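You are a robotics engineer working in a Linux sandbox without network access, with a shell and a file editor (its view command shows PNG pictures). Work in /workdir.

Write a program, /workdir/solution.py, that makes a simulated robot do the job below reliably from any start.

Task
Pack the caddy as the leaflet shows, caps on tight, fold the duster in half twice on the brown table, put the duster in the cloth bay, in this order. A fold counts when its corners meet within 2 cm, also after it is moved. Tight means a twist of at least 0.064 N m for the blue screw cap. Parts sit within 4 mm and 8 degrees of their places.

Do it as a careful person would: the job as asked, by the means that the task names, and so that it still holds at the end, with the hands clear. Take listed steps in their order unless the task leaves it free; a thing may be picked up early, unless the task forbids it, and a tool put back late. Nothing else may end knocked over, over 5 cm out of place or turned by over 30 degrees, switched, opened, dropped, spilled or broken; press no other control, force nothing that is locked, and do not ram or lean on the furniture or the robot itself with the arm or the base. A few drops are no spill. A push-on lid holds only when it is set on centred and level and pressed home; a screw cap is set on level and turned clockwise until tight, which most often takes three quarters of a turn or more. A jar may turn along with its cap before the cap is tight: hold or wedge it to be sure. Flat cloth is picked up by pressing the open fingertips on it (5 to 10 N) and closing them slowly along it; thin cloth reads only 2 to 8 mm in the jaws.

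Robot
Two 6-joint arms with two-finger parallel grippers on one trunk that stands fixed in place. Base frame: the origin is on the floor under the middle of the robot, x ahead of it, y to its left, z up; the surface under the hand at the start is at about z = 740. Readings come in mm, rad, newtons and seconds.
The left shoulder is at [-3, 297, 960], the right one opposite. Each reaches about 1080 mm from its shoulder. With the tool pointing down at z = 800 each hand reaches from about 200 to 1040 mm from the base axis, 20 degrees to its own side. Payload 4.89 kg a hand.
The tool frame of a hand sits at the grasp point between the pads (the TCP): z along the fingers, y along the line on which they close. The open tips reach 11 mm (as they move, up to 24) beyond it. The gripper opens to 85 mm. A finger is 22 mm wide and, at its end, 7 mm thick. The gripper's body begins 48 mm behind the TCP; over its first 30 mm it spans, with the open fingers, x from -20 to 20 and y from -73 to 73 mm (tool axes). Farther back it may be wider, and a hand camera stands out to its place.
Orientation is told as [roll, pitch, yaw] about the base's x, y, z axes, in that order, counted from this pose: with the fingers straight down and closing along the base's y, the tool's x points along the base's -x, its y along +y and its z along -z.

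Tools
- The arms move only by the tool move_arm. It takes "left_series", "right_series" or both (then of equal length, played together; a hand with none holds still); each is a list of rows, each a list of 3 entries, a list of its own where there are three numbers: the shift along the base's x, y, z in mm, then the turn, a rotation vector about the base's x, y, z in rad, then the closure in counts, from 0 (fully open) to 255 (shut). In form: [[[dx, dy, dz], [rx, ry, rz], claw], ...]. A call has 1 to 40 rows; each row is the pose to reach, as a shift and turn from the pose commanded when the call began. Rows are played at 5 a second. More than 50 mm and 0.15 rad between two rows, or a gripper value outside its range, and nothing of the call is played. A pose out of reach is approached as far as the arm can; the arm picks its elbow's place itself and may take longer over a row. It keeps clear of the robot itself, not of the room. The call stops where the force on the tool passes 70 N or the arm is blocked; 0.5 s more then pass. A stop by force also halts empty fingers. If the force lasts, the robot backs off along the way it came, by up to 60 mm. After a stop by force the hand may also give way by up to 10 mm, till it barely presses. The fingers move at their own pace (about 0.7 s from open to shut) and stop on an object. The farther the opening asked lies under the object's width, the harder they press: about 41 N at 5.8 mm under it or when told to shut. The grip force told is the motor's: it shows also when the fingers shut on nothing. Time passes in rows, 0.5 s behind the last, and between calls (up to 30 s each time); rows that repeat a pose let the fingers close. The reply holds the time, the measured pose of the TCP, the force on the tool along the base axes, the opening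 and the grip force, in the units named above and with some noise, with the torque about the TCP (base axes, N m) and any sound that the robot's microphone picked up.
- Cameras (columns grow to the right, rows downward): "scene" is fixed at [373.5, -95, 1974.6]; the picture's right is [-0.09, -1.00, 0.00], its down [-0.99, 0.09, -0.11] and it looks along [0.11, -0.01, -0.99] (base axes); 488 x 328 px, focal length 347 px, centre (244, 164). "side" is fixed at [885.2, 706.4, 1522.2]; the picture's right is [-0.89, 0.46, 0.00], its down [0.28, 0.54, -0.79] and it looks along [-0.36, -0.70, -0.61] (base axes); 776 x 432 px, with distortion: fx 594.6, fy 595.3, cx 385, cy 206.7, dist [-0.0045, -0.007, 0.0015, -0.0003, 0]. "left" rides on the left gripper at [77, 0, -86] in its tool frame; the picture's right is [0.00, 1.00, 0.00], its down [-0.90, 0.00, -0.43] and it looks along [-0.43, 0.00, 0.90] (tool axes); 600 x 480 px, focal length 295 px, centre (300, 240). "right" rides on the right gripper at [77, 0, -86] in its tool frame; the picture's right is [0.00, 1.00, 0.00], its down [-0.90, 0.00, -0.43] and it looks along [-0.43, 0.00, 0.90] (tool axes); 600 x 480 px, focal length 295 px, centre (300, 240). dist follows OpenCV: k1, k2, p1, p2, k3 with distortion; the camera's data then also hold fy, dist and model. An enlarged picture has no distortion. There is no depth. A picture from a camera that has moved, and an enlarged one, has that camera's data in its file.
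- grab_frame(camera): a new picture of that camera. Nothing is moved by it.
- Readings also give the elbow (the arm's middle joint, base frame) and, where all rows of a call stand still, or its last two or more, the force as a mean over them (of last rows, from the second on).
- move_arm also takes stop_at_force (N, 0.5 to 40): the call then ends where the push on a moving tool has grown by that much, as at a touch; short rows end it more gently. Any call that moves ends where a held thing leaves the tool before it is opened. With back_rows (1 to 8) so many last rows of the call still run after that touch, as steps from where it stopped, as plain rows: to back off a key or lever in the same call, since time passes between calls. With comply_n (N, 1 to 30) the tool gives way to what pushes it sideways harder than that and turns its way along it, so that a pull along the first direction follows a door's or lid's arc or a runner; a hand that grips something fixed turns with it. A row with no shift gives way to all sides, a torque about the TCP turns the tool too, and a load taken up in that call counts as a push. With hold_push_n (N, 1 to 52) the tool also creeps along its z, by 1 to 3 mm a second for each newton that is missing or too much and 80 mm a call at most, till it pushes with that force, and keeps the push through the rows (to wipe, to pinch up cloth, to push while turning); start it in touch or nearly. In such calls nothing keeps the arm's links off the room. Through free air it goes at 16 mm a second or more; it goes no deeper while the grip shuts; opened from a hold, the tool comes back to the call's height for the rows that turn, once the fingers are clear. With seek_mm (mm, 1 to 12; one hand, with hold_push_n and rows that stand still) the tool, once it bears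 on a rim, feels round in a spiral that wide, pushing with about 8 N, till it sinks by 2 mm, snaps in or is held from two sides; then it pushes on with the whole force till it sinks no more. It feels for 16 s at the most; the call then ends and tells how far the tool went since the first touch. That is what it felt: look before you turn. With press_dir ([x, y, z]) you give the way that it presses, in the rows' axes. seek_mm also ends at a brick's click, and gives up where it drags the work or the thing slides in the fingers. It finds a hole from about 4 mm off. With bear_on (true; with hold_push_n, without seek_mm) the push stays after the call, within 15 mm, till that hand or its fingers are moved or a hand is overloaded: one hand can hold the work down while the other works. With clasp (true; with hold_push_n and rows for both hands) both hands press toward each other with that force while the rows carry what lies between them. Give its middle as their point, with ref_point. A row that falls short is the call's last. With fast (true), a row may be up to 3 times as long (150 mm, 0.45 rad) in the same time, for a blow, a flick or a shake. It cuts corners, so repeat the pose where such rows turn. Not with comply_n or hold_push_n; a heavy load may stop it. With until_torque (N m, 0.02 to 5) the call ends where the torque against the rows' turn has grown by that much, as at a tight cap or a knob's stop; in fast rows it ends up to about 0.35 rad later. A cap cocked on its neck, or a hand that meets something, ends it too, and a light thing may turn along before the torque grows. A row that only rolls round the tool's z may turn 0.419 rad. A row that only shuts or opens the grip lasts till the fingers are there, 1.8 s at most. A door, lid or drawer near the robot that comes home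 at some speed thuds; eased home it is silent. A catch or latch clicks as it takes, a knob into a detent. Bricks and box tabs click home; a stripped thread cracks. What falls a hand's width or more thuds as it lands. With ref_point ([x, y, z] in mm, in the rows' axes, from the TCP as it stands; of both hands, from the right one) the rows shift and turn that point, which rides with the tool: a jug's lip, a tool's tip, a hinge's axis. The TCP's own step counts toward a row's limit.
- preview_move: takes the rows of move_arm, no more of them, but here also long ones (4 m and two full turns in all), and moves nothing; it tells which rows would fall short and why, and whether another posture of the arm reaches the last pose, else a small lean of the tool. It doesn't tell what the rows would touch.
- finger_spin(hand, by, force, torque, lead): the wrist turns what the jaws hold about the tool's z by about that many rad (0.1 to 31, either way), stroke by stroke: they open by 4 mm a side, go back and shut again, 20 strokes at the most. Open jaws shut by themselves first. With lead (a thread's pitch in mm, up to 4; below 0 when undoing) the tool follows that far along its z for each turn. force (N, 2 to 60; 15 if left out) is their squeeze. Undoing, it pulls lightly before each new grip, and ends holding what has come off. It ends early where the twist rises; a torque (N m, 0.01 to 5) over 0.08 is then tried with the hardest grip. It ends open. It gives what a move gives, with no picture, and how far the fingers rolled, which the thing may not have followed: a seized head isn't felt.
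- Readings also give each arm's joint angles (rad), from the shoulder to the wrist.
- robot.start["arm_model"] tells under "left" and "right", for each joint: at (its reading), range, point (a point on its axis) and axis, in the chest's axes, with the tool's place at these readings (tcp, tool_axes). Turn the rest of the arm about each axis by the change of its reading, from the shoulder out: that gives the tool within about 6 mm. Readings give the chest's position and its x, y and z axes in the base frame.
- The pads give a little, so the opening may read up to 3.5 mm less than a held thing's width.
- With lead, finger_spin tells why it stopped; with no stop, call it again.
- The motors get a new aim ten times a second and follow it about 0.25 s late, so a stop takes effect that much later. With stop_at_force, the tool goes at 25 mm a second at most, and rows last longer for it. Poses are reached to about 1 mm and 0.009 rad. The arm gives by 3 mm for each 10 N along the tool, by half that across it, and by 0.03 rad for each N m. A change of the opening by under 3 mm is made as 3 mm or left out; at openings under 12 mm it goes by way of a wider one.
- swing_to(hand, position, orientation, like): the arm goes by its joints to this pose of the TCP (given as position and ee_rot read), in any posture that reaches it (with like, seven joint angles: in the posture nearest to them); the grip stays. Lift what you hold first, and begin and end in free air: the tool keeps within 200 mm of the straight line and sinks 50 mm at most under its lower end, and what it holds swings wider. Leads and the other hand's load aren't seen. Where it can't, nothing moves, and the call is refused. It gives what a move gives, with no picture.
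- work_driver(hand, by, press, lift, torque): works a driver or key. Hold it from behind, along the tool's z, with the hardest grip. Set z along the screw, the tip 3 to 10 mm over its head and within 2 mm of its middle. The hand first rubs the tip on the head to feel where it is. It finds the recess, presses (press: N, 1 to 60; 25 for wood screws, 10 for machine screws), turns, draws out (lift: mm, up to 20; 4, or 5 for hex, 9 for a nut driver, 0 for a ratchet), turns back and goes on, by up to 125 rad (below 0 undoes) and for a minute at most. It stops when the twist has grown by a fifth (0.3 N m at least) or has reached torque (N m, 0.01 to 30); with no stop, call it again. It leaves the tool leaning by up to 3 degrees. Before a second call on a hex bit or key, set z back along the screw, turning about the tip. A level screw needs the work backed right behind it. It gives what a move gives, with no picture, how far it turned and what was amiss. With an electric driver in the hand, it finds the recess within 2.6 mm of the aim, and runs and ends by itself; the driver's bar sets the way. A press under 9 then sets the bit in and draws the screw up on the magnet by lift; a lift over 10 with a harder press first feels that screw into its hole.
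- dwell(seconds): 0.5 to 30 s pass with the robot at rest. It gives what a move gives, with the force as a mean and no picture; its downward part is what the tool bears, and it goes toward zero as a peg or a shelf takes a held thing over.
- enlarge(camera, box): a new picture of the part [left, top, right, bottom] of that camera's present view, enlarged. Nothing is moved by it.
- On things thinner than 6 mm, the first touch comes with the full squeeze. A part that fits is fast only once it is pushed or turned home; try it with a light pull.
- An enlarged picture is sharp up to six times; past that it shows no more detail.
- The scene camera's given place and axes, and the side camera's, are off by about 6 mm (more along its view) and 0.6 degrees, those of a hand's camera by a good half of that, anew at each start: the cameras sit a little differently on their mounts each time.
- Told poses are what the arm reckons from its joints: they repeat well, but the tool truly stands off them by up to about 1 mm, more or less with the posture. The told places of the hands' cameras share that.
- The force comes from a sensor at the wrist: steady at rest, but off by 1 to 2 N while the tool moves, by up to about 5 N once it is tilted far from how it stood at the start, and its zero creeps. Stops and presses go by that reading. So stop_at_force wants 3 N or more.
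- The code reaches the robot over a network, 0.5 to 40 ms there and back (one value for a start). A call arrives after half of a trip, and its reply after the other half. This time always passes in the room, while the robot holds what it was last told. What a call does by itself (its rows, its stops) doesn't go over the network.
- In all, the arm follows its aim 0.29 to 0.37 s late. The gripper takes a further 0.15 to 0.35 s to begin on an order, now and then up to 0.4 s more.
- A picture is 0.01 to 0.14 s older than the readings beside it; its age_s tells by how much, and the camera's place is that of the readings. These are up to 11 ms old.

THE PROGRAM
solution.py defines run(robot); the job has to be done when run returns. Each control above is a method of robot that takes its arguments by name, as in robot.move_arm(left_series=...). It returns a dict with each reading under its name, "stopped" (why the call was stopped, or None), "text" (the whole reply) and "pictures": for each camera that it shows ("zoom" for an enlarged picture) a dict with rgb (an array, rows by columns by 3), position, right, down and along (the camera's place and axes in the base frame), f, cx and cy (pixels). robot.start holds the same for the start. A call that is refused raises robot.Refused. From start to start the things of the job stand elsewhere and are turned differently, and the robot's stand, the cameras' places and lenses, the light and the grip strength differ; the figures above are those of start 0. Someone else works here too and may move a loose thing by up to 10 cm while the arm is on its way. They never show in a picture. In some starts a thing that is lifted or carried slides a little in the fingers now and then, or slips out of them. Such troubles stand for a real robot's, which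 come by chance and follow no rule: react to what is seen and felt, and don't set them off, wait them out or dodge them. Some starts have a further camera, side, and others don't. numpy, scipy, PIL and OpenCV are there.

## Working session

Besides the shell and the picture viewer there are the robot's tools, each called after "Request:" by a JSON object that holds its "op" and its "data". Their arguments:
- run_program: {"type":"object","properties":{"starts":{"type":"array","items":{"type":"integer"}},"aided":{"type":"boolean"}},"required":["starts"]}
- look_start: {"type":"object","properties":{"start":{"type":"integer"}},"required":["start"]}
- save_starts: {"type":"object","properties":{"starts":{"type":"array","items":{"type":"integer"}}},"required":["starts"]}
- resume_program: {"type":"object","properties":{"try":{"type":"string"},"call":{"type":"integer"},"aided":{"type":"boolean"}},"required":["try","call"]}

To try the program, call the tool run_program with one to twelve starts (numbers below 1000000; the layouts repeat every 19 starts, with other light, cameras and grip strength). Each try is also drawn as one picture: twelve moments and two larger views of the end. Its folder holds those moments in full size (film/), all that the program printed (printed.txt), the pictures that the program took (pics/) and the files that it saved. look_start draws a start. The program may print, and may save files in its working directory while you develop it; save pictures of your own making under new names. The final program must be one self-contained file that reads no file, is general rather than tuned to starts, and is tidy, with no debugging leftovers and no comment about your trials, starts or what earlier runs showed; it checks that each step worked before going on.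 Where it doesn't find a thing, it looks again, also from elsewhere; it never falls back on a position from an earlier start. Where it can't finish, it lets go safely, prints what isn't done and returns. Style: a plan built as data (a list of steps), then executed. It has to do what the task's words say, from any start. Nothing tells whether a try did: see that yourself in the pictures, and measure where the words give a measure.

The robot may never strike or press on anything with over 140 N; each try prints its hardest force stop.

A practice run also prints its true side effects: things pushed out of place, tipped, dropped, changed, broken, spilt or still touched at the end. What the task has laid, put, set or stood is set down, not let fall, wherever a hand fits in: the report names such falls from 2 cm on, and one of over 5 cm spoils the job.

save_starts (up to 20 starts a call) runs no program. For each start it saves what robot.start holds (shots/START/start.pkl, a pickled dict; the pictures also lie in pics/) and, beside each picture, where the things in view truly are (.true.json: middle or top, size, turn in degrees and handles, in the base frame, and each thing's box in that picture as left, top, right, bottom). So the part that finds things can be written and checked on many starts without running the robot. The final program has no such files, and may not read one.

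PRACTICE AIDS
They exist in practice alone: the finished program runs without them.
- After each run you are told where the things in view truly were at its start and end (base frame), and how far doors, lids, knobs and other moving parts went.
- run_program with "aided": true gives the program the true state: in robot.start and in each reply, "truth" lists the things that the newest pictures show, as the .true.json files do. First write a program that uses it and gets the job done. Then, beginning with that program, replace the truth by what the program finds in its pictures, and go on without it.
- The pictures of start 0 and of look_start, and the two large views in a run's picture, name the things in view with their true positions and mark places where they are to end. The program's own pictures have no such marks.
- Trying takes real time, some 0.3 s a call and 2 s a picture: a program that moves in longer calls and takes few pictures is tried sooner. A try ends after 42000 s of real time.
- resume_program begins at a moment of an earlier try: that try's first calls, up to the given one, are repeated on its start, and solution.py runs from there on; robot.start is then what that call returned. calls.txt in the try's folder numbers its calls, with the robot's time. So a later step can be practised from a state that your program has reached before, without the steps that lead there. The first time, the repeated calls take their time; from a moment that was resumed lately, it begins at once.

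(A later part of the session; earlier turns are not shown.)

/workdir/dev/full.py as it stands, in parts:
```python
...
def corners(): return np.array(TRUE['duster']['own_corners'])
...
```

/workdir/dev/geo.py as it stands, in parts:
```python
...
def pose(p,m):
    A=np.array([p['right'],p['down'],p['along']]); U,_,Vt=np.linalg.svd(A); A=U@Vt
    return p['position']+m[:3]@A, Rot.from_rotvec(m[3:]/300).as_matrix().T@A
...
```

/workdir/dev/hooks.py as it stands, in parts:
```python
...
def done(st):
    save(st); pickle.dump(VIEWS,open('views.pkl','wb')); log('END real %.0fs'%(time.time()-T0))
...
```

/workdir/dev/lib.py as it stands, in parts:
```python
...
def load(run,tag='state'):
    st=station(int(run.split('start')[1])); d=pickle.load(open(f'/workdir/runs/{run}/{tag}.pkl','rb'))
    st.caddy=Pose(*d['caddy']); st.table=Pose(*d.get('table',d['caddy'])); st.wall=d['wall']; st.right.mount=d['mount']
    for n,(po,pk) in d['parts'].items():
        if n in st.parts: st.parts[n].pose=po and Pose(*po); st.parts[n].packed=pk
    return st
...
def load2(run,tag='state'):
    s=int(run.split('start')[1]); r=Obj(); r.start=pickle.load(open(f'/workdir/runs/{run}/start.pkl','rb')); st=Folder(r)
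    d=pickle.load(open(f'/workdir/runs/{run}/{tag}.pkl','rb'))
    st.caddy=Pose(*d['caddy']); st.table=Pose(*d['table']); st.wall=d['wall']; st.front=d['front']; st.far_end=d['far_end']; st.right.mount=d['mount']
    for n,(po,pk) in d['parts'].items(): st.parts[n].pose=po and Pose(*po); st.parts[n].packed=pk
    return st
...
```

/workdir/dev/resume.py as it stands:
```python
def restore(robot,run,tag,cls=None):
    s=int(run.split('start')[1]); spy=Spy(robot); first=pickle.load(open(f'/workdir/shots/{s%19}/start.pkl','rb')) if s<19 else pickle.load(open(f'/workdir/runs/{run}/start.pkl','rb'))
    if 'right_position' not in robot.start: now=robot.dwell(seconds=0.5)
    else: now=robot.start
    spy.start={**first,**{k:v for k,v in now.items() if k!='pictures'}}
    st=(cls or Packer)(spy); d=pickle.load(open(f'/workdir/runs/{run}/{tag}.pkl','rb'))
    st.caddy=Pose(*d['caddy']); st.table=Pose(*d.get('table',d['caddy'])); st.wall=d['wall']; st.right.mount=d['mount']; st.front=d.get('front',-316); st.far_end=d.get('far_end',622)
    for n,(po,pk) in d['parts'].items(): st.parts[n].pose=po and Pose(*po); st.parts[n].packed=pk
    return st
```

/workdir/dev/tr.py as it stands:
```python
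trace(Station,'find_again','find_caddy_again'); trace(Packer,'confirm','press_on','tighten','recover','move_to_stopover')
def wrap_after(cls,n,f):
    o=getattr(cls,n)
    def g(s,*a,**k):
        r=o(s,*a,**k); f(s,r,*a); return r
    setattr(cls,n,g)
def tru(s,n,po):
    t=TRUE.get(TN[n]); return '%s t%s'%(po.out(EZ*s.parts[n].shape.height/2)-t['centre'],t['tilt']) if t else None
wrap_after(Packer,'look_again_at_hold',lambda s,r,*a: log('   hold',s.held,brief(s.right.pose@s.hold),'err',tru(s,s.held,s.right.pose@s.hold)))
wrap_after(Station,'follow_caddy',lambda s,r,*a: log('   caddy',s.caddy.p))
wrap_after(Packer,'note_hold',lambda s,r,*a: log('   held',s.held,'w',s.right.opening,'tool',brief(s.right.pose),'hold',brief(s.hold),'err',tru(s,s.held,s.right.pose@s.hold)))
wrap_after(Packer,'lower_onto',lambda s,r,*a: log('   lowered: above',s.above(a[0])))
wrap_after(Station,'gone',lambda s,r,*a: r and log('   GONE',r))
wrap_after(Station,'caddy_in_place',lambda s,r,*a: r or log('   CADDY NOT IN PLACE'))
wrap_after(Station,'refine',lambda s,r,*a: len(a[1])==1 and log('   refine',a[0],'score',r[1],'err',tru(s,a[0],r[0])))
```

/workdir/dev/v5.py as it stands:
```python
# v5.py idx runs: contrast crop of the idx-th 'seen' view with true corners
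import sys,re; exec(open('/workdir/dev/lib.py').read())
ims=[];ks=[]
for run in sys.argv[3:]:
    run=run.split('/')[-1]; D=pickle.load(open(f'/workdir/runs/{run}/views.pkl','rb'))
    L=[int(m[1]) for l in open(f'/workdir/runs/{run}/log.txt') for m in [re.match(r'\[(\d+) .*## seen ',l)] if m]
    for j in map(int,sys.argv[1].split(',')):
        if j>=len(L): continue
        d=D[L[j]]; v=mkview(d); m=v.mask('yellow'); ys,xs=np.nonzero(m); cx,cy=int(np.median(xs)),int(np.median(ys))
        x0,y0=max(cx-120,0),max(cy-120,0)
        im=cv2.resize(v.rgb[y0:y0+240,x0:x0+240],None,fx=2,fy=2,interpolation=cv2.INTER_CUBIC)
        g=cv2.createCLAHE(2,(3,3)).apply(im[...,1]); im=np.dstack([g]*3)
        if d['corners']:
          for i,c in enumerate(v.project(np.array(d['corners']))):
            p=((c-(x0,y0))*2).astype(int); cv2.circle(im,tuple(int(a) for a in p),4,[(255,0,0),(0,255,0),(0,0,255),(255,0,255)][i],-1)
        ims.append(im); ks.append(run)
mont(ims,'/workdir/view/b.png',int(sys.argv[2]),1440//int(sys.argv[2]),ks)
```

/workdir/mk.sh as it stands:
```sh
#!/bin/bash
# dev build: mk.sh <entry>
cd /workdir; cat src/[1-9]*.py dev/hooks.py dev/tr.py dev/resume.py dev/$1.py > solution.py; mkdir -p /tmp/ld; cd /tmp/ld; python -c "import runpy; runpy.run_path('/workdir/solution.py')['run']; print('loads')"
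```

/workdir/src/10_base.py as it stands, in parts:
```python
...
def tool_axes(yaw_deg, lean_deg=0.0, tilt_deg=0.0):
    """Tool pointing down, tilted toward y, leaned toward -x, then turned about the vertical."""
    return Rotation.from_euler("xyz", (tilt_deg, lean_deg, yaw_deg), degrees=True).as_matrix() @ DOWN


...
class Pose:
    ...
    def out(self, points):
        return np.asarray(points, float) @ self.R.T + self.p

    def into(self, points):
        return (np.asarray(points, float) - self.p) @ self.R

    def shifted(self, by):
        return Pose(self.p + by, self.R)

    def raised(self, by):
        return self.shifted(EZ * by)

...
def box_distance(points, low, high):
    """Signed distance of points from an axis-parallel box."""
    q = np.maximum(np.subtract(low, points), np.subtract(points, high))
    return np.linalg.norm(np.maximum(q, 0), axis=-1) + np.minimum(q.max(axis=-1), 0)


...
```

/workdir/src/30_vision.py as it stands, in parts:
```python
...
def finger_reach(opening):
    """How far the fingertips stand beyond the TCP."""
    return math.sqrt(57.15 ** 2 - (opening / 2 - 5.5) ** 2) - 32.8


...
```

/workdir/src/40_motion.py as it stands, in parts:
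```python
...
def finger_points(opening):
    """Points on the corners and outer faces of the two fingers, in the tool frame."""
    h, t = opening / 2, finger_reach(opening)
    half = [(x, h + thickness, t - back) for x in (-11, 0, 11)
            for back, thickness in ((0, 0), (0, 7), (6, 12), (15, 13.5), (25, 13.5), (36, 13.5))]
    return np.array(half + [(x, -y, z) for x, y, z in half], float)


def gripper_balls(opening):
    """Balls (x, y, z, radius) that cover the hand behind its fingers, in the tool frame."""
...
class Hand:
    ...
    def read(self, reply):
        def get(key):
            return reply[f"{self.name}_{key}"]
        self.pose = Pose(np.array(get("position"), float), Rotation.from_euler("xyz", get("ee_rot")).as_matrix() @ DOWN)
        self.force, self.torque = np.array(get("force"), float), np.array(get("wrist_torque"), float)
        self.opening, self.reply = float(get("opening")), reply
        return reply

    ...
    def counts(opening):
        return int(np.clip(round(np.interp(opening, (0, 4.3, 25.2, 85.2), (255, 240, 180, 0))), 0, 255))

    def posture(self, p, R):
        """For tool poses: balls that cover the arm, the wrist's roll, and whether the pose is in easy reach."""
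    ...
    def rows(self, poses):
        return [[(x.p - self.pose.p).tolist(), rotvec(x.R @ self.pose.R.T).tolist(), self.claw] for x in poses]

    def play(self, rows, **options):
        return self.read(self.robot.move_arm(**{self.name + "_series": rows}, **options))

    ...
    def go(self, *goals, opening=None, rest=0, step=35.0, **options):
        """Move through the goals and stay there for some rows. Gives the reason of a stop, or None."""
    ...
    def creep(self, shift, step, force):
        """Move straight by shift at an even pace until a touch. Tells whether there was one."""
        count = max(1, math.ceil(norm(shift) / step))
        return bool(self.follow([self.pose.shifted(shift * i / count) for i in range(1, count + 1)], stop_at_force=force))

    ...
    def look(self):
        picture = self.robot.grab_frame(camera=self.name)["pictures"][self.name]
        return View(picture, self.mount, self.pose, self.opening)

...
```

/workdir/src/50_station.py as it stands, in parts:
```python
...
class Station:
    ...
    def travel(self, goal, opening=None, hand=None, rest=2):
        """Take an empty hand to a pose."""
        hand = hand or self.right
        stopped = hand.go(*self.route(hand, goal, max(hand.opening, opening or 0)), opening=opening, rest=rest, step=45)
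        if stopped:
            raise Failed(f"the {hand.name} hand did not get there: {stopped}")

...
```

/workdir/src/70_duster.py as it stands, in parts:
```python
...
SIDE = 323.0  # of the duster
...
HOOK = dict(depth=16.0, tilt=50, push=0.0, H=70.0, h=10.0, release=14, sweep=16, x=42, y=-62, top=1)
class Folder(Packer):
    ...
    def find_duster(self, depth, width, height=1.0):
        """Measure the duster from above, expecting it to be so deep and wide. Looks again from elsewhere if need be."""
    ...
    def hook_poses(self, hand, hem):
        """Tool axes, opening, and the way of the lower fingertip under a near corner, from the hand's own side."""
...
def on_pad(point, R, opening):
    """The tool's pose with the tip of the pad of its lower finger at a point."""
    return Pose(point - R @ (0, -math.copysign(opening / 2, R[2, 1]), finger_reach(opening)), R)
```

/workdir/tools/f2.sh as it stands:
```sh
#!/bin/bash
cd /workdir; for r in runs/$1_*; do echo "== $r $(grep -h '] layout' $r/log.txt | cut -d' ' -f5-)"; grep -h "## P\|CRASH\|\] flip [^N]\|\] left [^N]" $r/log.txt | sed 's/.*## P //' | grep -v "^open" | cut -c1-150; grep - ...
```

```bash
cd /workdir && tools/f2.sh 039 | grep -v "preview.*every row" | cut -c1-170; python dev/v5.py 4 4 runs/039_start{0,1,2,3,4,9,10,12}
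```

```text
== runs/039_start0 {}
hook tip (2,293,5) c0 (7,318,19) c3 (0,310,19) c1 (-4,15,-4) c2 (0,2,5) w 2.40 84.50
shift [-0.12 10.41  0.  ] width 329.03 a [ 0.01 -1.    0.  ]
down tip (0,44,10) c0 (6,44,41) c3 (-3,44,31) c1 (-2,15,-6) c2 (0,0,1) w 2.40 7.60
swept tip (-1,-7,31) c0 (2,2,0) c3 (-4,0,-11) c1 (-2,15,-7) c2 (2,1,-5) w 39.60 17.60
seen 3d 15 c1 [-329,294,-7] rel [[5,-13,2],[-2,-15,-3],[5,-12,7]] top 766 open 0.27 w 84.50
lifted 3d 18 c1 [-302,254,67] rel [[7,-11,8],[1,-2,2],[3,-12,13]] top 820 open 0.24 w 3.60
== runs/039_start1 {'height': (22, 18), 'short': (12, 12)}
hook tip (5,292,1) c0 (5,313,17) c3 (-1,306,18) c1 (0,16,-21) c2 (-5,8,-14) w 2.20 84.70
shift [-0.41 17.39  0.  ] width 327.75 a [ 0. -1.  0.]
down tip (0,63,21) c0 (-2,64,49) c3 (-12,63,40) c1 (2,21,-22) c2 (-2,13,-18) w 2.20 1.90
swept tip (0,11,42) c0 (-10,15,-37) c3 (1,5,-34) c1 (5,21,-24) c2 (1,12,-21) w 39.60 18.10
seen 3d 22 c1 [-325,298,-23] rel [[-3,-9,3],[-4,-16,-10],[-16,-7,-13]] top 770 open 0.24 w 85.10
lifted 3d 81 c1 [-324,235,-5] rel [[24,30,68],[16,35,54],[-18,21,76]] top 815 open 0.23 w 3.30
== runs/039_start10 {'lean': (0, 15), 'height': (20, 18), 'rise': 10, 'short': (12, 12)}
hook tip (2,300,4) c0 (6,314,24) c3 (-2,311,20) c1 (-4,10,-7) c2 (-7,4,4) w 2.90 84.70
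shift [-0.03  9.23  0.  ] width 329.91 a [ 0.01 -1.    0.  ]
preview 25 rm; short by 10.0 mm and 0.017 rad; no clear posture reaches the last pose from here; it does with the tool tu
down tip (4,41,17) c0 (5,41,42) c3 (-2,41,34) c1 (1,13,-3) c2 (0,8,1) w 2.40 2.90
swept tip (4,13,23) c0 (4,-6,2) c3 (0,-4,-2) c1 (2,13,-4) c2 (0,8,-2) w 40.50 18.00
seen 3d 21 c1 [-330,296,-4] rel [[-2,-6,3],[-1,-19,2],[3,-20,6]] top 762 open 0.28 w 84.50
lifted 3d 92 c1 [-324,253,-1] rel [[2,-8,2],[27,-10,68],[30,-20,85]] top 824 open 0.27 w 2.40
== runs/039_start12 {'rel': (28, 18), 'rise': 35}
hook tip (0,296,4) c0 (2,320,22) c3 (-1,315,20) c1 (-3,4,0) c2 (-7,1,10) w 2.90 84.80
shift [0.   3.73 0.  ] width 325.73 a [-0. -1.  0.]
preview 25 short by 16.0 mm and 0.035 rad; no clear posture reaches the last pose from here; it does with the tool turned
down tip (0,36,13) c0 (7,37,42) c3 (2,36,37) c1 (3,12,-1) c2 (-1,6,5) w 2.60 2.60
swept tip (0,-15,47) c0 (-9,1,-5) c3 (-4,-4,-4) c1 (0,10,-4) c2 (-4,5,-5) w 27.50 18.20
seen 3d 16 c1 [-327,289,-4] rel [[-4,-5,-1],[-5,-15,0],[-9,-9,-1]] top 762 open 0.27 w 85.10
lifted 3d 19 c1 [-299,248,68] rel [[-4,-5,5],[-4,-10,9],[-11,-9,13]] top 821 open 0.24 w 3.50
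== runs/039_start2 {'lean': (0, 15)}
hook tip (3,303,1) c0 (5,311,18) c3 (-5,308,15) c1 (-3,15,-11) c2 (-5,5,-2) w 2.40 84.30
shift [-0.33 14.5   0.  ] width 329.43 a [ 0.03 -1.    0.  ]
preview 25  16.0 mm and 0.017 rad; no clear posture reaches the last pose from here; it does with the tool turned by [0.0
down tip (7,43,13) c0 (3,43,32) c3 (-5,43,23) c1 (0,21,-6) c2 (0,10,0) w 2.40 2.40
swept tip (6,-8,35) c0 (-3,19,1) c3 (-9,9,-11) c1 (0,21,-6) c2 (1,10,-2) w 40.20 18.50
seen 3d 17 c1 [-329,302,-6] rel [[1,-11,4],[-10,-13,-5],[-4,-3,7]] top 765 open 0.28 w 84.70
lifted 3d 24 c1 [-301,264,63] rel [[3,-10,10],[-10,-8,20],[-2,-6,12]] top 823 open 0.24 w 3.10
== runs/039_start3 {'pre': 20, 'rise': 10}
hook tip (-1,294,4) c0 (1,320,22) c3 (-2,315,22) c1 (-3,3,-1) c2 (-12,2,6) w 3.30 84.70
shift [0.01 3.62 0.  ] width 323.19 a [-0.01 -1.    0.  ]
down tip (-3,38,13) c0 (4,39,44) c3 (0,37,39) c1 (4,8,1) c2 (-4,5,5) w 2.20 2.20
swept tip (-4,-12,42) c0 (-1,-2,4) c3 (-1,-8,1) c1 (4,8,0) c2 (-3,5,1) w 39.60 18.50
seen 3d 17 c1 [-320,287,0] rel [[-8,-2,1],[-7,-16,1],[-7,-10,4]] top 761 open 0.27 w 84.70
lifted 3d 22 c1 [-290,247,64] rel [[-9,-4,6],[-7,-15,14],[-8,-10,12]] top 818 open 0.24 w 3.70
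== runs/039_start4 {'rel': (56, 18), 'rise': 10}
hook tip (-2,298,4) c0 (2,320,20) c3 (-5,315,19) c1 (-3,5,-3) c2 (-14,3,0) w 2.50 85.00
shift [0.02 5.53 0.  ] width 325.66 a [-0.01 -1.    0.  ]
down tip (-5,41,11) c0 (5,42,37) c3 (-4,41,33) c1 (1,13,0) c2 (-8,10,1) w 2.50 2.50
swept tip (-5,-10,26) c0 (-8,10,2) c3 (-8,8,0) c1 (3,12,0) c2 (-6,8,-1) w 56.20 18.40
seen 3d 12 c1 [-321,292,0] rel [[-10,-3,-1],[-12,-3,0],[-12,-1,2]] top 760 open 0.28 w 85.00
lifted 3d 16 c1 [-290,254,72] rel [[-10,-3,5],[-13,-3,7],[-14,-1,8]] top 820 open 0.24 w 3.60
== runs/039_start9 {'height': (30, 18), 'short': (16, 12), 'rise': 0}
hook tip (5,293,4) c0 (7,316,22) c3 (1,310,19) c1 (-1,4,-1) c2 (-1,-2,9) w 3.00 84.70
shift [-0.01  3.57  0.  ] width 328.00 a [ 0. -1.  0.]
down tip (4,39,27) c0 (12,39,57) c3 (4,39,50) c1 (6,6,1) c2 (6,0,5) w 2.20 2.20
swept tip (3,-11,28) c0 (0,-18,-1) c3 (-6,-10,-6) c1 (3,6,-1) c2 (3,-1,-1) w 39.60 18.50
seen 3d 26 c1 [-327,287,-1] rel [[1,-8,0],[-9,-18,-5],[-1,-26,1]] top 763 open 0.28 w 84.70
lifted 3d 80 c1 [-314,224,1] rel [[17,14,63],[7,5,74],[16,-3,78]] top 819 open 0.26 w 3.00
```

View /workdir/view/b.png

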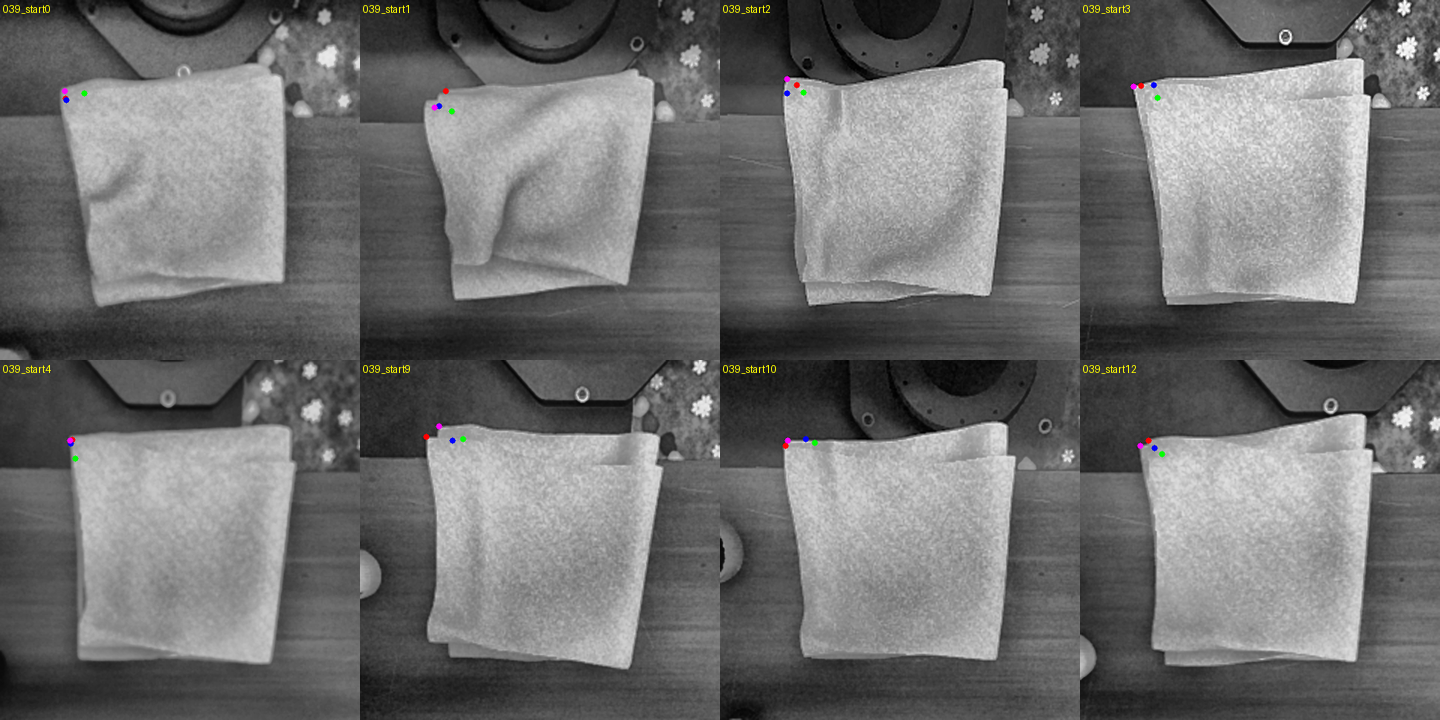

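```bash
cd /workdir && for s in 0 1 2 3; do echo == $s; grep -n "## seen\|\] hook\|stop_at" runs/039_start$s/log.txt | sed -n '2,9p' | cut -c1-230; done; python dev/v5.py 2,3 4 runs/039_start{0,1,2,3}
```

```text
== 0
3:[20 58s] ## seen 3d 461 c1 [-217, 255, 1] rel [[320, 44, 0], [271, 363, 0], [-49, 320, 1]] top 743 open 1.00 w 84.80
7:[30 97s] ## seen 3d 460 c1 [-328, 278, -3] rel [[321, -4, 4], [319, 319, 4], [-4, 322, -1]] top 743 open 1.00 w 84.80
10:[42 142s] ## seen 3d 329 c1 [-326, 279, 0] rel [[2, -7, 11], [-5, 312, 10], [-1, 322, 1]] top 755 open 0.52 w 84.50
11:[42 142s] hook 599.57 [ 0.06 -0.79 -0.6 ] [-0.47  0.51 -0.72] 58.35 [-328.   578.5  -16. ]
12:[45 151s]     move_arm {'stop_at_force': 8} ->   [387.8 255.7 756.6] F [ 0.8 -0.4 -1.2] Tz 0.01 w 58.30
14:[51 160s] ## seen 3d 317 c1 [-331, 294, -4] rel [[4, -13, 9], [1, 295, 23], [9, 304, 23]] top 759 open 0.50 w 84.50
26:[70 209s] ## seen 3d 15 c1 [-329, 294, -7] rel [[5, -13, 2], [-2, -15, -3], [5, -12, 7]] top 766 open 0.27 w 84.50
27:[70 209s] hook 277.96 [ 0.13  0.76 -0.64] [0.11 0.63 0.77] 54.83 [-328.    299.03  -16.  ]
== 1
3:[20 61s] ## seen 3d 462 c1 [-247, 291, 2] rel [[321, -36, 0], [350, 285, 0], [29, 322, 1]] top 743 open 1.00 w 84.70
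7:[31 101s] ## seen 3d 460 c1 [-331, 278, -3] rel [[322, -5, 5], [318, 319, 5], [-2, 321, -3]] top 743 open 1.00 w 84.70
10:[43 146s] ## seen 3d 327 c1 [-330, 276, 0] rel [[1, -7, 10], [-8, 311, 6], [-4, 320, -4]] top 755 open 0.53 w 84.70
11:[43 146s] hook 594.44 [-0.04 -0.83 -0.56] [-0.58  0.47 -0.66] 63.31 [-332.    573.37  -16.  ]
12:[46 156s]     move_arm {'stop_at_force': 8} ->   [343.2 251.8 754. ] F [0.7 0.3 4.4] Tz -0.05 w 62.90
14:[52 164s] ## seen 3d 308 c1 [-330, 293, -20] rel [[-6, -9, 7], [-9, 289, 39], [-2, 297, 38]] top 758 open 0.47 w 84.70
26:[71 215s] ## seen 3d 22 c1 [-325, 298, -23] rel [[-3, -9, 3], [-4, -16, -10], [-16, -7, -13]] top 770 open 0.24 w 85.10
27:[71 215s] hook 282.33 [ 0.02  0.77 -0.63] [0.24 0.61 0.75] 55.67 [-331.   303.4  -16. ]
== 2
3:[20 61s] ## seen 3d 462 c1 [-213, 251, 1] rel [[321, 37, 0], [277, 358, 0], [-44, 321, 1]] top 743 open 1.00 w 84.70
8:[32 103s] ## seen 3d 459 c1 [-330, 278, -4] rel [[321, -1, 5], [316, 322, 5], [-6, 321, -4]] top 743 open 1.00 w 84.30
11:[44 147s] ## seen 3d 330 c1 [-329, 280, -1] rel [[1, -9, 9], [-11, 310, 5], [-3, 321, -1]] top 754 open 0.54 w 84.30
12:[44 147s] hook 599.88 [-0.29 -0.5  -0.81] [-0.17  0.87 -0.47] 85.00 [-332.    588.64  -16.  ]
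13:[47 155s]     move_arm {'stop_at_force': 8} ->   [284.2 225.6 752.7] F [1.1 1.  0.2] Tz -0.04 w 84.70
15:[53 164s] ## seen 3d 308 c1 [-333, 295, -11] rel [[-2, -10, 9], [-8, 293, 26], [2, 297, 29]] top 759 open 0.51 w 84.30
28:[73 215s] ## seen 3d 17 c1 [-329, 302, -6] rel [[1, -11, 4], [-10, -13, -5], [-4, -3, 7]] top 765 open 0.28 w 84.70
29:[73 215s] hook 286.88 [-0.03  0.69 -0.72] [0.47 0.65 0.6 ] 69.53 [-327.    302.31  -16.  ]
== 3
3:[20 62s] ## seen 3d 462 c1 [-208, 240, 1] rel [[323, 14, 0], [303, 336, 0], [-20, 323, 1]] top 743 open 1.00 w 85.10
6:[30 103s] ## seen 3d 460 c1 [-331, 280, -3] rel [[322, -5, 4], [321, 318, 4], [-2, 322, 1]] top 743 open 1.00 w 85.10
9:[42 151s] ## seen 3d 324 c1 [-325, 279, 1] rel [[-8, -1, 9], [-4, 317, 11], [-3, 323, 0]] top 757 open 0.53 w 84.70
10:[42 151s] hook 600.91 [ 0.26 -0.72 -0.64] [-0.22  0.6  -0.77] 54.83 [-327.    579.84  -16.  ]
11:[45 160s]     move_arm {'stop_at_force': 8} ->   [432.2 207.1 757.4] F [ 3.1 -0.9 -2.5] Tz -0.26 w 54.80
13:[51 169s] ## seen 3d 318 c1 [-328, 283, -1] rel [[-9, -1, 7], [1, 312, 23], [5, 316, 23]] top 762 open 0.52 w 84.70
25:[71 222s] ## seen 3d 17 c1 [-320, 287, 0] rel [[-8, -2, 1], [-7, -16, 1], [-7, -10, 4]] top 761 open 0.27 w 84.70
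26:[71 222s] hook 270.40 [ 0.26  0.72 -0.64] [0.22 0.6  0.77] 54.83 [-327.    291.47  -16.  ]
```

View /workdir/view/b.png

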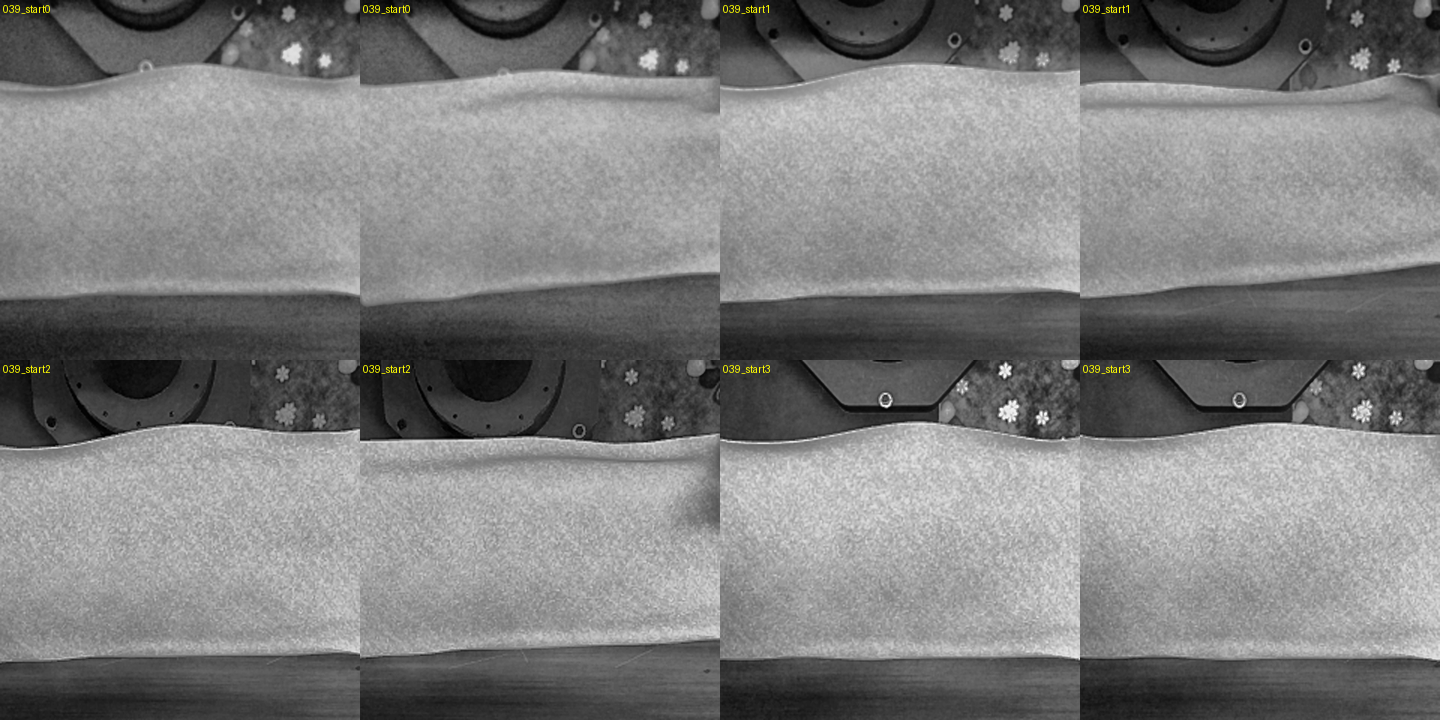

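```bash
cd /workdir && ls runs/039_start1/*.pkl; sed -n '40,46p' runs/039_start1/calls.txt | cut -c1-100; cat > dev/h5.py <<'E'
exec(open('/workdir/dev/full.py').read().split('def run(')[0])
def run(robot):
    RUN='039_start1'; n=sorted(glob.glob(f'/workdir/runs/{RUN}/duster_*.pkl'))[0][-7:-4]
    st=restore(robot,RUN,'state_'+n,Folder); st.__dict__.update(pickle.load(open(f'/workdir/runs/{RUN}/duster_{n}.pkl','rb')))
    hand=st.left; sheet=st.find_duster(SIDE/2,SIDE,4); HOOK['push']=4
    def pk(tag):
        st.right.look(); c=st.table.into(corners()); f=lambda p:'(%d,%d,%d)'%tuple(p)
        print(tag,'pad',f(st.table.into(hand.pose.out((0,hand.opening/2,finger_reach(hand.opening))))),'c0',f(c[0]),'c3',f(c[3]),'c1',f(c[1]),'mid',f(st.table.into(TRUE['duster']['centre'])),'w',hand.opening,'F',hand.force)
    outline = st.table.into(sheet.outline)
    hem = hand.inward * (hand.inward * outline[outline[:, 0] < st.front + 5, 1]).min()
    R, opening, tips = st.hook_poses(hand, hem)
    poses = [on_pad(tip, R, opening) for tip in tips]; pk('start')
    st.travel(poses[0], opening, hand, rest=0); pk('over')
    hand.go(poses[1].raised(HOOK["depth"] + 8), step=20); pk('low')
    hand.creep(poses[1].p - hand.pose.p, 4, 8); pk('down')
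    hand.go(*poses[1:3], step=8); pk('under')
    hand.go(poses[3], step=6, rest=1); pk('up')
    for w in np.linspace(opening, 0, 5)[1:]:
        hand.play([hand.rows([on_pad(tips[-1], R, max(x, 4))])[0][:2] + [hand.counts(x)] for x in (w+opening/8,w,w)]); pk('close')
    done(st)
E
./mk.sh h5
```

```text
runs/039_start1/duster_041.pkl
runs/039_start1/start.pkl
runs/039_start1/state.pkl
runs/039_start1/state_041.pkl
runs/039_start1/views.pkl
40 132.8 s move_arm
41 139.3 s move_arm
42 146.2 s move_arm
43 146.2 s grab_frame
44 152.0 s move_arm
45 153.5 s move_arm
46 155.6 s move_arm
loads
```

Request:
{"op": "resume_program", "data": {"try": "039_start1", "call": 41, "aided": true}}

```text
start 1: the program ran to its end; ended at 166 s after 21 calls; force stops 0; side effects: kit cloth is still touched; picture: runs/040_start1/film.png
truly, at the start (base frame, mm): dropper bottle middle [515.0, -220.0, 785.0], turned 104.0 degrees; red spray can middle [499.0, -285.0, 793.0], turned -97.0 degrees; dust blower middle [504.0, -374.0, 796.0], turned -99.0 degrees; polish jar middle [503.0, -467.0, 764.0], turned -89.0 degrees; swab tube middle [515.0, -548.0, 778.0], turned -178.0 degrees; soft dusting brush middle [380.0, -454.0, 759.0], turned 5.0 degrees; stiff flux brush middle [416.0, -451.0, 759.0], turned 5.0 degrees; blue screw cap middle [461.0, -177.0, 750.0], turned -1.0 degrees; red snap cap middle [403.0, -265.0, 755.0], turned -92.0 degrees; green push cap middle [402.0, -334.0, 748.0], turned 150.0 degrees; duster middle [589.0, 70.0, 741.0], its own corners [[439.0, 253.0, 742.0], [410.0, -69.0, 741.0], [731.0, -105.0, 741.0], [760.0, 216.0, 741.0]], 100% lying open; brown table top [694.0, -170.0, 740.0], turned -90.0 degrees; cloth bay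 top [659.0, -283.0, 746.0], turned -90.0 degrees; brush rest middle [397.0, -438.0, 749.0], turned -85.0 degrees; teal caddy middle [659.0, -360.0, 766.0], turned -90.0 degrees; label middle [602.0, 375.0, 815.0], turned -90.0 degrees
truly, at the end (base frame, mm): dropper bottle middle [515.0, -220.0, 785.0], turned 104.0 degrees; red spray can middle [499.0, -285.0, 793.0], turned -97.0 degrees; dust blower middle [504.0, -374.0, 796.0], turned -99.0 degrees; polish jar middle [503.0, -467.0, 764.0], turned -89.0 degrees; swab tube middle [515.0, -548.0, 778.0], turned -178.0 degrees; soft dusting brush middle [380.0, -454.0, 759.0], turned 5.0 degrees; stiff flux brush middle [416.0, -451.0, 759.0], turned 5.0 degrees; blue screw cap middle [461.0, -177.0, 750.0], turned -1.0 degrees; red snap cap middle [403.0, -265.0, 755.0], turned -92.0 degrees; green push cap middle [402.0, -334.0, 748.0], turned 150.0 degrees; duster middle [385.0, 86.0, 740.0], its own corners [[328.0, 229.0, 755.0], [326.0, -69.0, 721.0], [322.0, -78.0, 728.0], [320.0, 222.0, 757.0]], 47% lying open; brown table top [694.0, -170.0, 740.0], turned -90.0 degrees; cloth bay top [659.0, -283.0, 746.0], turned -90.0 degrees; wire reel middle [454.0, 395.0, 750.0], turned -90.0 degrees; label middle [602.0, 375.0, 815.0], turned -90.0 degrees; mailer right inner wall middle [506.0, 511.0, 741.0], turned to 0.0 degrees (shut 90.0, open 0.0)
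truly, parts that move: mailer right inner wall turns from 90 (shut) to 0 (open) degrees: 0 at the start, 0 to 0 on the way, 0 at the end
start pad (-234,923,319) c0 (-333,595,-4) c3 (-337,586,5) c1 (-329,275,0) mid (-254,429,2) w 84.7 F [-0.3 -0.4 -0.2]
over pad (-332,611,49) c0 (-333,595,-4) c3 (-337,586,5) c1 (-329,275,0) mid (-254,429,2) w 62.9 F [1.1 0.2 4.6]
low pad (-331,612,8) c0 (-333,595,-4) c3 (-337,586,5) c1 (-329,275,0) mid (-254,429,2) w 62.9 F [1.3 0.3 4.7]
down pad (-331,612,-16) c0 (-333,595,-4) c3 (-337,586,5) c1 (-329,275,0) mid (-254,429,2) w 62.9 F [0.4 0.2 4.6]
under pad (-332,573,-15) c0 (-333,591,0) c3 (-337,586,2) c1 (-329,275,0) mid (-254,429,2) w 62.9 F [1.  1.3 4.4]
up pad (-331,569,1) c0 (-330,589,16) c3 (-335,584,17) c1 (-329,275,0) mid (-254,429,2) w 62.9 F [0.6 0.6 4. ]
close pad (-332,569,0) c0 (-330,590,15) c3 (-335,584,17) c1 (-329,275,0) mid (-254,429,2) w 48.1 F [0.9 0.3 4.3]
close pad (-331,568,1) c0 (-330,589,15) c3 (-335,584,17) c1 (-329,275,0) mid (-254,429,2) w 30.7 F [0.9 0.3 4.8]
close pad (-331,569,0) c0 (-330,590,15) c3 (-335,584,17) c1 (-329,275,0) mid (-254,429,2) w 15.9 F [1.2 0.4 4.9]
close pad (-331,568,2) c0 (-328,589,15) c3 (-336,582,17) c1 (-330,291,-18) mid (-271,446,0) w 2.2 F [0.6 0.5 4.4]
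```

```bash
cd /workdir && cat > dev/h5.py <<'E'
exec(open('/workdir/dev/full.py').read().split('def run(')[0])
def run(robot):
    RUN='039_start1'; n=sorted(glob.glob(f'/workdir/runs/{RUN}/duster_*.pkl'))[0][-7:-4]
    st=restore(robot,RUN,'state_'+n,Folder); st.__dict__.update(pickle.load(open(f'/workdir/runs/{RUN}/duster_{n}.pkl','rb')))
    hand=st.left
    def pk(tag):
        st.right.look(); c=st.table.into(corners()); f=lambda p:'(%d,%d,%d)'%tuple(p)
        print(tag,'pad',f(st.table.into(hand.pose.out((0,hand.opening/2,finger_reach(hand.opening))))),'c0',f(c[0]),'c3',f(c[3]),'c1',f(c[1]),'mid',f(st.table.into(TRUE['duster']['centre'])),'w',hand.opening)
    for top,push,inw in ((16,12,8),(16,12,0),(10,8,0),(6,6,0)):
        sheet=st.find_duster(SIDE/2,SIDE,4); HOOK.update(push=push,top=top)
        outline = st.table.into(sheet.outline)
        hem = hand.inward * (hand.inward * outline[outline[:, 0] < st.front + 5, 1]).min()
        R, opening, tips = st.hook_poses(hand, hem)
        poses = [on_pad(tip, R, opening) for tip in tips]; print(top,push,inw); pk('start')
        st.travel(poses[0], opening, hand, rest=0)
        hand.go(poses[1].raised(HOOK["depth"] + 8), step=20)
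        hand.go(*poses[1:3], step=8)
        hand.go(poses[3], step=6, rest=1); pk('up')
        if inw: tips[-1]+=st.table.R[:,0]*inw; hand.go(on_pad(tips[-1],R,opening),step=5,rest=1); pk('in')
        openings = np.r_[np.linspace(opening, 0, 9)[1:], 0, 0]
        hand.play([hand.rows([on_pad(tips[-1], R, max(w, 4))])[0][:2] + [hand.counts(w)] for w in openings]); pk('shut')
        hand.play([hand.rows([on_pad(tips[-1], R, max(w, 4))])[0][:2] + [hand.counts(w)] for w in openings[::-1]]); hand.claw=hand.counts(opening)
        hand.go(poses[3],poses[2],poses[1],poses[0],step=10); hand.go(hand.pose.shifted(np.array([0,80,60.])))
    done(st)
E
./mk.sh h5
```

```text
loads
```

Request:
{"op": "resume_program", "data": {"try": "039_start1", "call": 41, "aided": true}}

```text
start 1: the program ran to its end; ended at 244 s after 54 calls; force stops 0; side effects: none; picture: runs/041_start1/film.png
truly, at the start (base frame, mm): dropper bottle middle [515.0, -220.0, 785.0], turned 104.0 degrees; red spray can middle [499.0, -285.0, 793.0], turned -97.0 degrees; dust blower middle [504.0, -374.0, 796.0], turned -99.0 degrees; polish jar middle [503.0, -467.0, 764.0], turned -89.0 degrees; swab tube middle [515.0, -548.0, 778.0], turned -178.0 degrees; soft dusting brush middle [380.0, -454.0, 759.0], turned 5.0 degrees; stiff flux brush middle [416.0, -451.0, 759.0], turned 5.0 degrees; blue screw cap middle [461.0, -177.0, 750.0], turned -1.0 degrees; red snap cap middle [403.0, -265.0, 755.0], turned -92.0 degrees; green push cap middle [402.0, -334.0, 748.0], turned 150.0 degrees; duster middle [589.0, 70.0, 741.0], its own corners [[439.0, 253.0, 742.0], [410.0, -69.0, 741.0], [731.0, -105.0, 741.0], [760.0, 216.0, 741.0]], 100% lying open; brown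 table top [694.0, -170.0, 740.0], turned -90.0 degrees; cloth bay top [659.0, -283.0, 746.0], turned -90.0 degrees; brush rest middle [397.0, -438.0, 749.0], turned -85.0 degrees; teal caddy middle [659.0, -360.0, 766.0], turned -90.0 degrees; label middle [602.0, 375.0, 815.0], turned -90.0 degrees
truly, at the end (base frame, mm): dropper bottle middle [515.0, -220.0, 785.0], turned 104.0 degrees; red spray can middle [499.0, -285.0, 793.0], turned -97.0 degrees; dust blower middle [504.0, -374.0, 796.0], turned -99.0 degrees; polish jar middle [503.0, -467.0, 764.0], turned -89.0 degrees; swab tube middle [515.0, -548.0, 778.0], turned -178.0 degrees; soft dusting brush middle [380.0, -454.0, 759.0], turned 5.0 degrees; stiff flux brush middle [416.0, -451.0, 759.0], turned 5.0 degrees; blue screw cap middle [461.0, -177.0, 750.0], turned -1.0 degrees; red snap cap middle [403.0, -265.0, 755.0], turned -92.0 degrees; green push cap middle [402.0, -334.0, 748.0], turned 150.0 degrees; duster middle [388.0, 85.0, 739.0], its own corners [[319.0, 234.0, 706.0], [324.0, -71.0, 728.0], [322.0, -80.0, 736.0], [311.0, 225.0, 728.0]], 48% lying open; brown table top [694.0, -170.0, 740.0], turned -90.0 degrees; cloth bay top [659.0, -283.0, 746.0], turned -90.0 degrees; wire reel middle [454.0, 395.0, 750.0], turned -90.0 degrees; label middle [602.0, 375.0, 815.0], turned -90.0 degrees; mailer right inner wall middle [506.0, 511.0, 741.0], turned to 0.0 degrees (shut 90.0, open 0.0)
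truly, parts that move: mailer right front ear turns from 90 (shut) to 0 (open) degrees: -0 at the start, -0 to -0 on the way, -0 at the end; mailer right inner wall turns from 90 (shut) to 0 (open) degrees: 0 at the start, 0 to 0 on the way, 0 at the end; mailer right wall top turns from 90 (shut) to 0 (open) degrees: 0 at the start, 0 to 0 on the way, 0 at the end
16 12 8
start pad (-234,923,319) c0 (-333,595,-4) c3 (-337,586,5) c1 (-329,275,0) mid (-254,429,2) w 84.7
up pad (-332,561,16) c0 (-323,587,30) c3 (-325,579,33) c1 (-329,275,0) mid (-254,429,3) w 62.9
in pad (-323,561,16) c0 (-312,590,25) c3 (-299,578,32) c1 (-329,275,0) mid (-253,429,3) w 62.9
shut pad (-324,561,16) c0 (-312,590,28) c3 (-299,581,19) c1 (-329,276,0) mid (-254,430,3) w 3.0
16 12 0
start pad (-331,692,110) c0 (-332,595,4) c3 (-324,586,17) c1 (-329,276,0) mid (-254,430,2) w 62.9
up pad (-331,562,16) c0 (-320,590,27) c3 (-306,580,28) c1 (-329,276,0) mid (-254,430,3) w 62.9
shut pad (-331,562,16) c0 (-318,594,23) c3 (-301,579,19) c1 (-330,278,-1) mid (-255,431,3) w 2.2
10 8 0
start pad (-332,693,109) c0 (-334,597,1) c3 (-328,588,15) c1 (-330,278,-1) mid (-255,431,2) w 63.3
up pad (-331,567,9) c0 (-326,590,26) c3 (-313,580,27) c1 (-330,278,-1) mid (-255,431,3) w 63.3
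shut pad (-332,567,10) c0 (-328,592,26) c3 (-313,587,11) c1 (-332,290,-11) mid (-267,444,1) w 3.0
6 6 0
start pad (-332,694,110) c0 (-334,604,-34) c3 (-340,594,-11) c1 (-332,289,-11) mid (-268,445,0) w 63.6
up pad (-332,575,6) c0 (-335,567,-3) c3 (-317,564,9) c1 (-332,290,-11) mid (-268,444,0) w 63.6
shut pad (-330,576,6) c0 (-334,569,-2) c3 (-326,567,9) c1 (-332,290,-11) mid (-267,444,0) w 1.5
```

```bash
cd /workdir && sed -n '/^class Caddy/,/def /p' src/20_shapes.py | head -30; cat > /tmp/t.py <<'E'
exec(open('/workdir/dev/lib.py').read())
st=load2('039_start1')
def best(hand,x,y,depth=16,clear=22):
    out=[]
    for lean in (0,5,10,15,20,30):
        for tilt in range(50,24,-5):
            for yaw in (0,-10,-20,5,10):
                R=tool_axes(hand.inward*yaw,lean,hand.inward*tilt); op=(depth+clear)/abs(R[2,1])
                if op>85: continue
                shape, balls = on_pad(np.zeros(3), R, op), gripper_balls(op)
                points = np.vstack([np.c_[finger_points(op), np.zeros(30 + 6)], balls])
                for o in range(10,22):
                    if (box_distance(shape.out(points[:, :3]), (o, -999, -999), (999, 999, depth)) - points[:, 3]).min()>1.5: break
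                else: continue
                under=depth*math.tan(math.radians(tilt))+2
                tips=[np.array([x-o,y+hand.inward*v,740+z]) for v,z in((-18,50),(-18,-depth),(under,-depth),(under+8,10))]
                poses=[on_pad(t,R,op) for t in tips]+[on_pad(tips[-1],R,4)]
                if hand.posture(np.array([p.p for p in poses]),np.array([R]*5))[2].all(): out.append((lean,tilt,yaw,o)); break
            if out and out[-1][0]==lean: break
        if len(out)>=2: break
    return out
for cx in (609,659,709):
    for yL in (242,200,170,142,110):
        print(cx,yL,'L',best(st.left,cx-315,yL),'R',best(st.right,cx-315,yL-323))
E
python /tmp/t.py
```

```text
class Caddy:
    """The caddy in its own frame: origin on the table under its middle, y toward the cloth bay."""
    HALF_X, HALF_Y, DIVIDE_Y = 105.0, 180.0, -26.0
    BAY_Z, DECK_Z, RIM_Z, SOCKET_Z = 6.0, 24.0, 34.0, 52.0
    WALL = 4.0
    BAY = np.array([0.0, 77.0, BAY_Z])
    #         name: (x, y, radius, height of the mouth, height of the floor)
    SEATS = {
        "far right": (68.0, -140.0, 16.6, DECK_Z, 6.0),
        "middle right": (0.0, -140.0, 25.6, DECK_Z, 6.0),
        "middle left": (0.0, -68.0, 19.6, DECK_Z, 6.0),
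        "near right": (-68.0, -140.0, 23.1, DECK_Z, 6.0),
        "near left": (-68.0, -68.0, 19.6, DECK_Z, 6.0),
        "right socket": (70.0, -92.0, 7.5, SOCKET_Z, 6.0),
        "left socket": (70.0, -48.0, 7.5, SOCKET_Z, 6.0),
    }
    SOCKET_RADIUS = 11.5
    BARE_DECK = np.array([-34.0, -46.0, DECK_Z])  # a spot between the pockets
    TOP = np.array([(x, y, 24.0) for x in np.linspace(-97, 97, 11) for y in np.linspace(-172, 172, 17)])

    def contour(self, eye):
609 242 L [(10, 35, 10, 19), (15, 30, 0, 16)] R [(0, 35, 0, 13), (5, 40, 0, 19)]
609 200 L [(10, 35, 10, 19), (15, 30, 0, 16)] R [(0, 30, 5, 15), (5, 35, 5, 16)]
609 170 L [(5, 30, 10, 18), (10, 35, 5, 17)] R [(5, 35, 10, 18), (10, 35, 0, 15)]
609 142 L [(5, 35, 10, 18), (10, 35, 0, 15)] R [(10, 35, 5, 17), (15, 30, 0, 16)]
609 110 L [(0, 35, 10, 17), (5, 35, 0, 14)] R [(10, 35, 10, 19), (15, 30, 0, 16)]
659 242 L [(0, 35, 10, 17), (5, 40, 0, 19)] R [(0, 50, 0, 21), (5, 45, -10, 14)]
659 200 L [(0, 35, 5, 15), (5, 40, 0, 19)] R [(0, 40, 0, 15), (5, 40, 0, 19)]
659 170 L [(0, 40, 5, 19), (5, 40, 0, 19)] R [(0, 40, 0, 15), (5, 40, 0, 19)]
659 142 L [(0, 40, 0, 15), (5, 40, 0, 19)] R [(0, 40, 5, 19), (5, 40, 0, 19)]
659 110 L [(0, 45, 0, 20), (5, 40, 0, 19)] R [(0, 35, 5, 15), (5, 40, 0, 19)]
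709 242 L [(0, 50, 0, 21), (5, 50, -10, 15)] R [(0, 50, 0, 21), (5, 50, -10, 15)]
709 200 L [(0, 50, 0, 21), (5, 50, -10, 15)] R [(0, 50, 0, 21), (5, 50, -10, 15)]
709 170 L [(0, 50, 0, 21), (5, 50, -10, 15)] R [(0, 50, 0, 21), (5, 50, -10, 15)]
709 142 L [(0, 50, 0, 21), (5, 50, -10, 15)] R [(0, 50, 0, 21), (5, 50, -10, 15)]
709 110 L [(0, 50, 0, 21), (5, 50, -10, 15)] R [(0, 50, 0, 21), (5, 50, -10, 15)]
```

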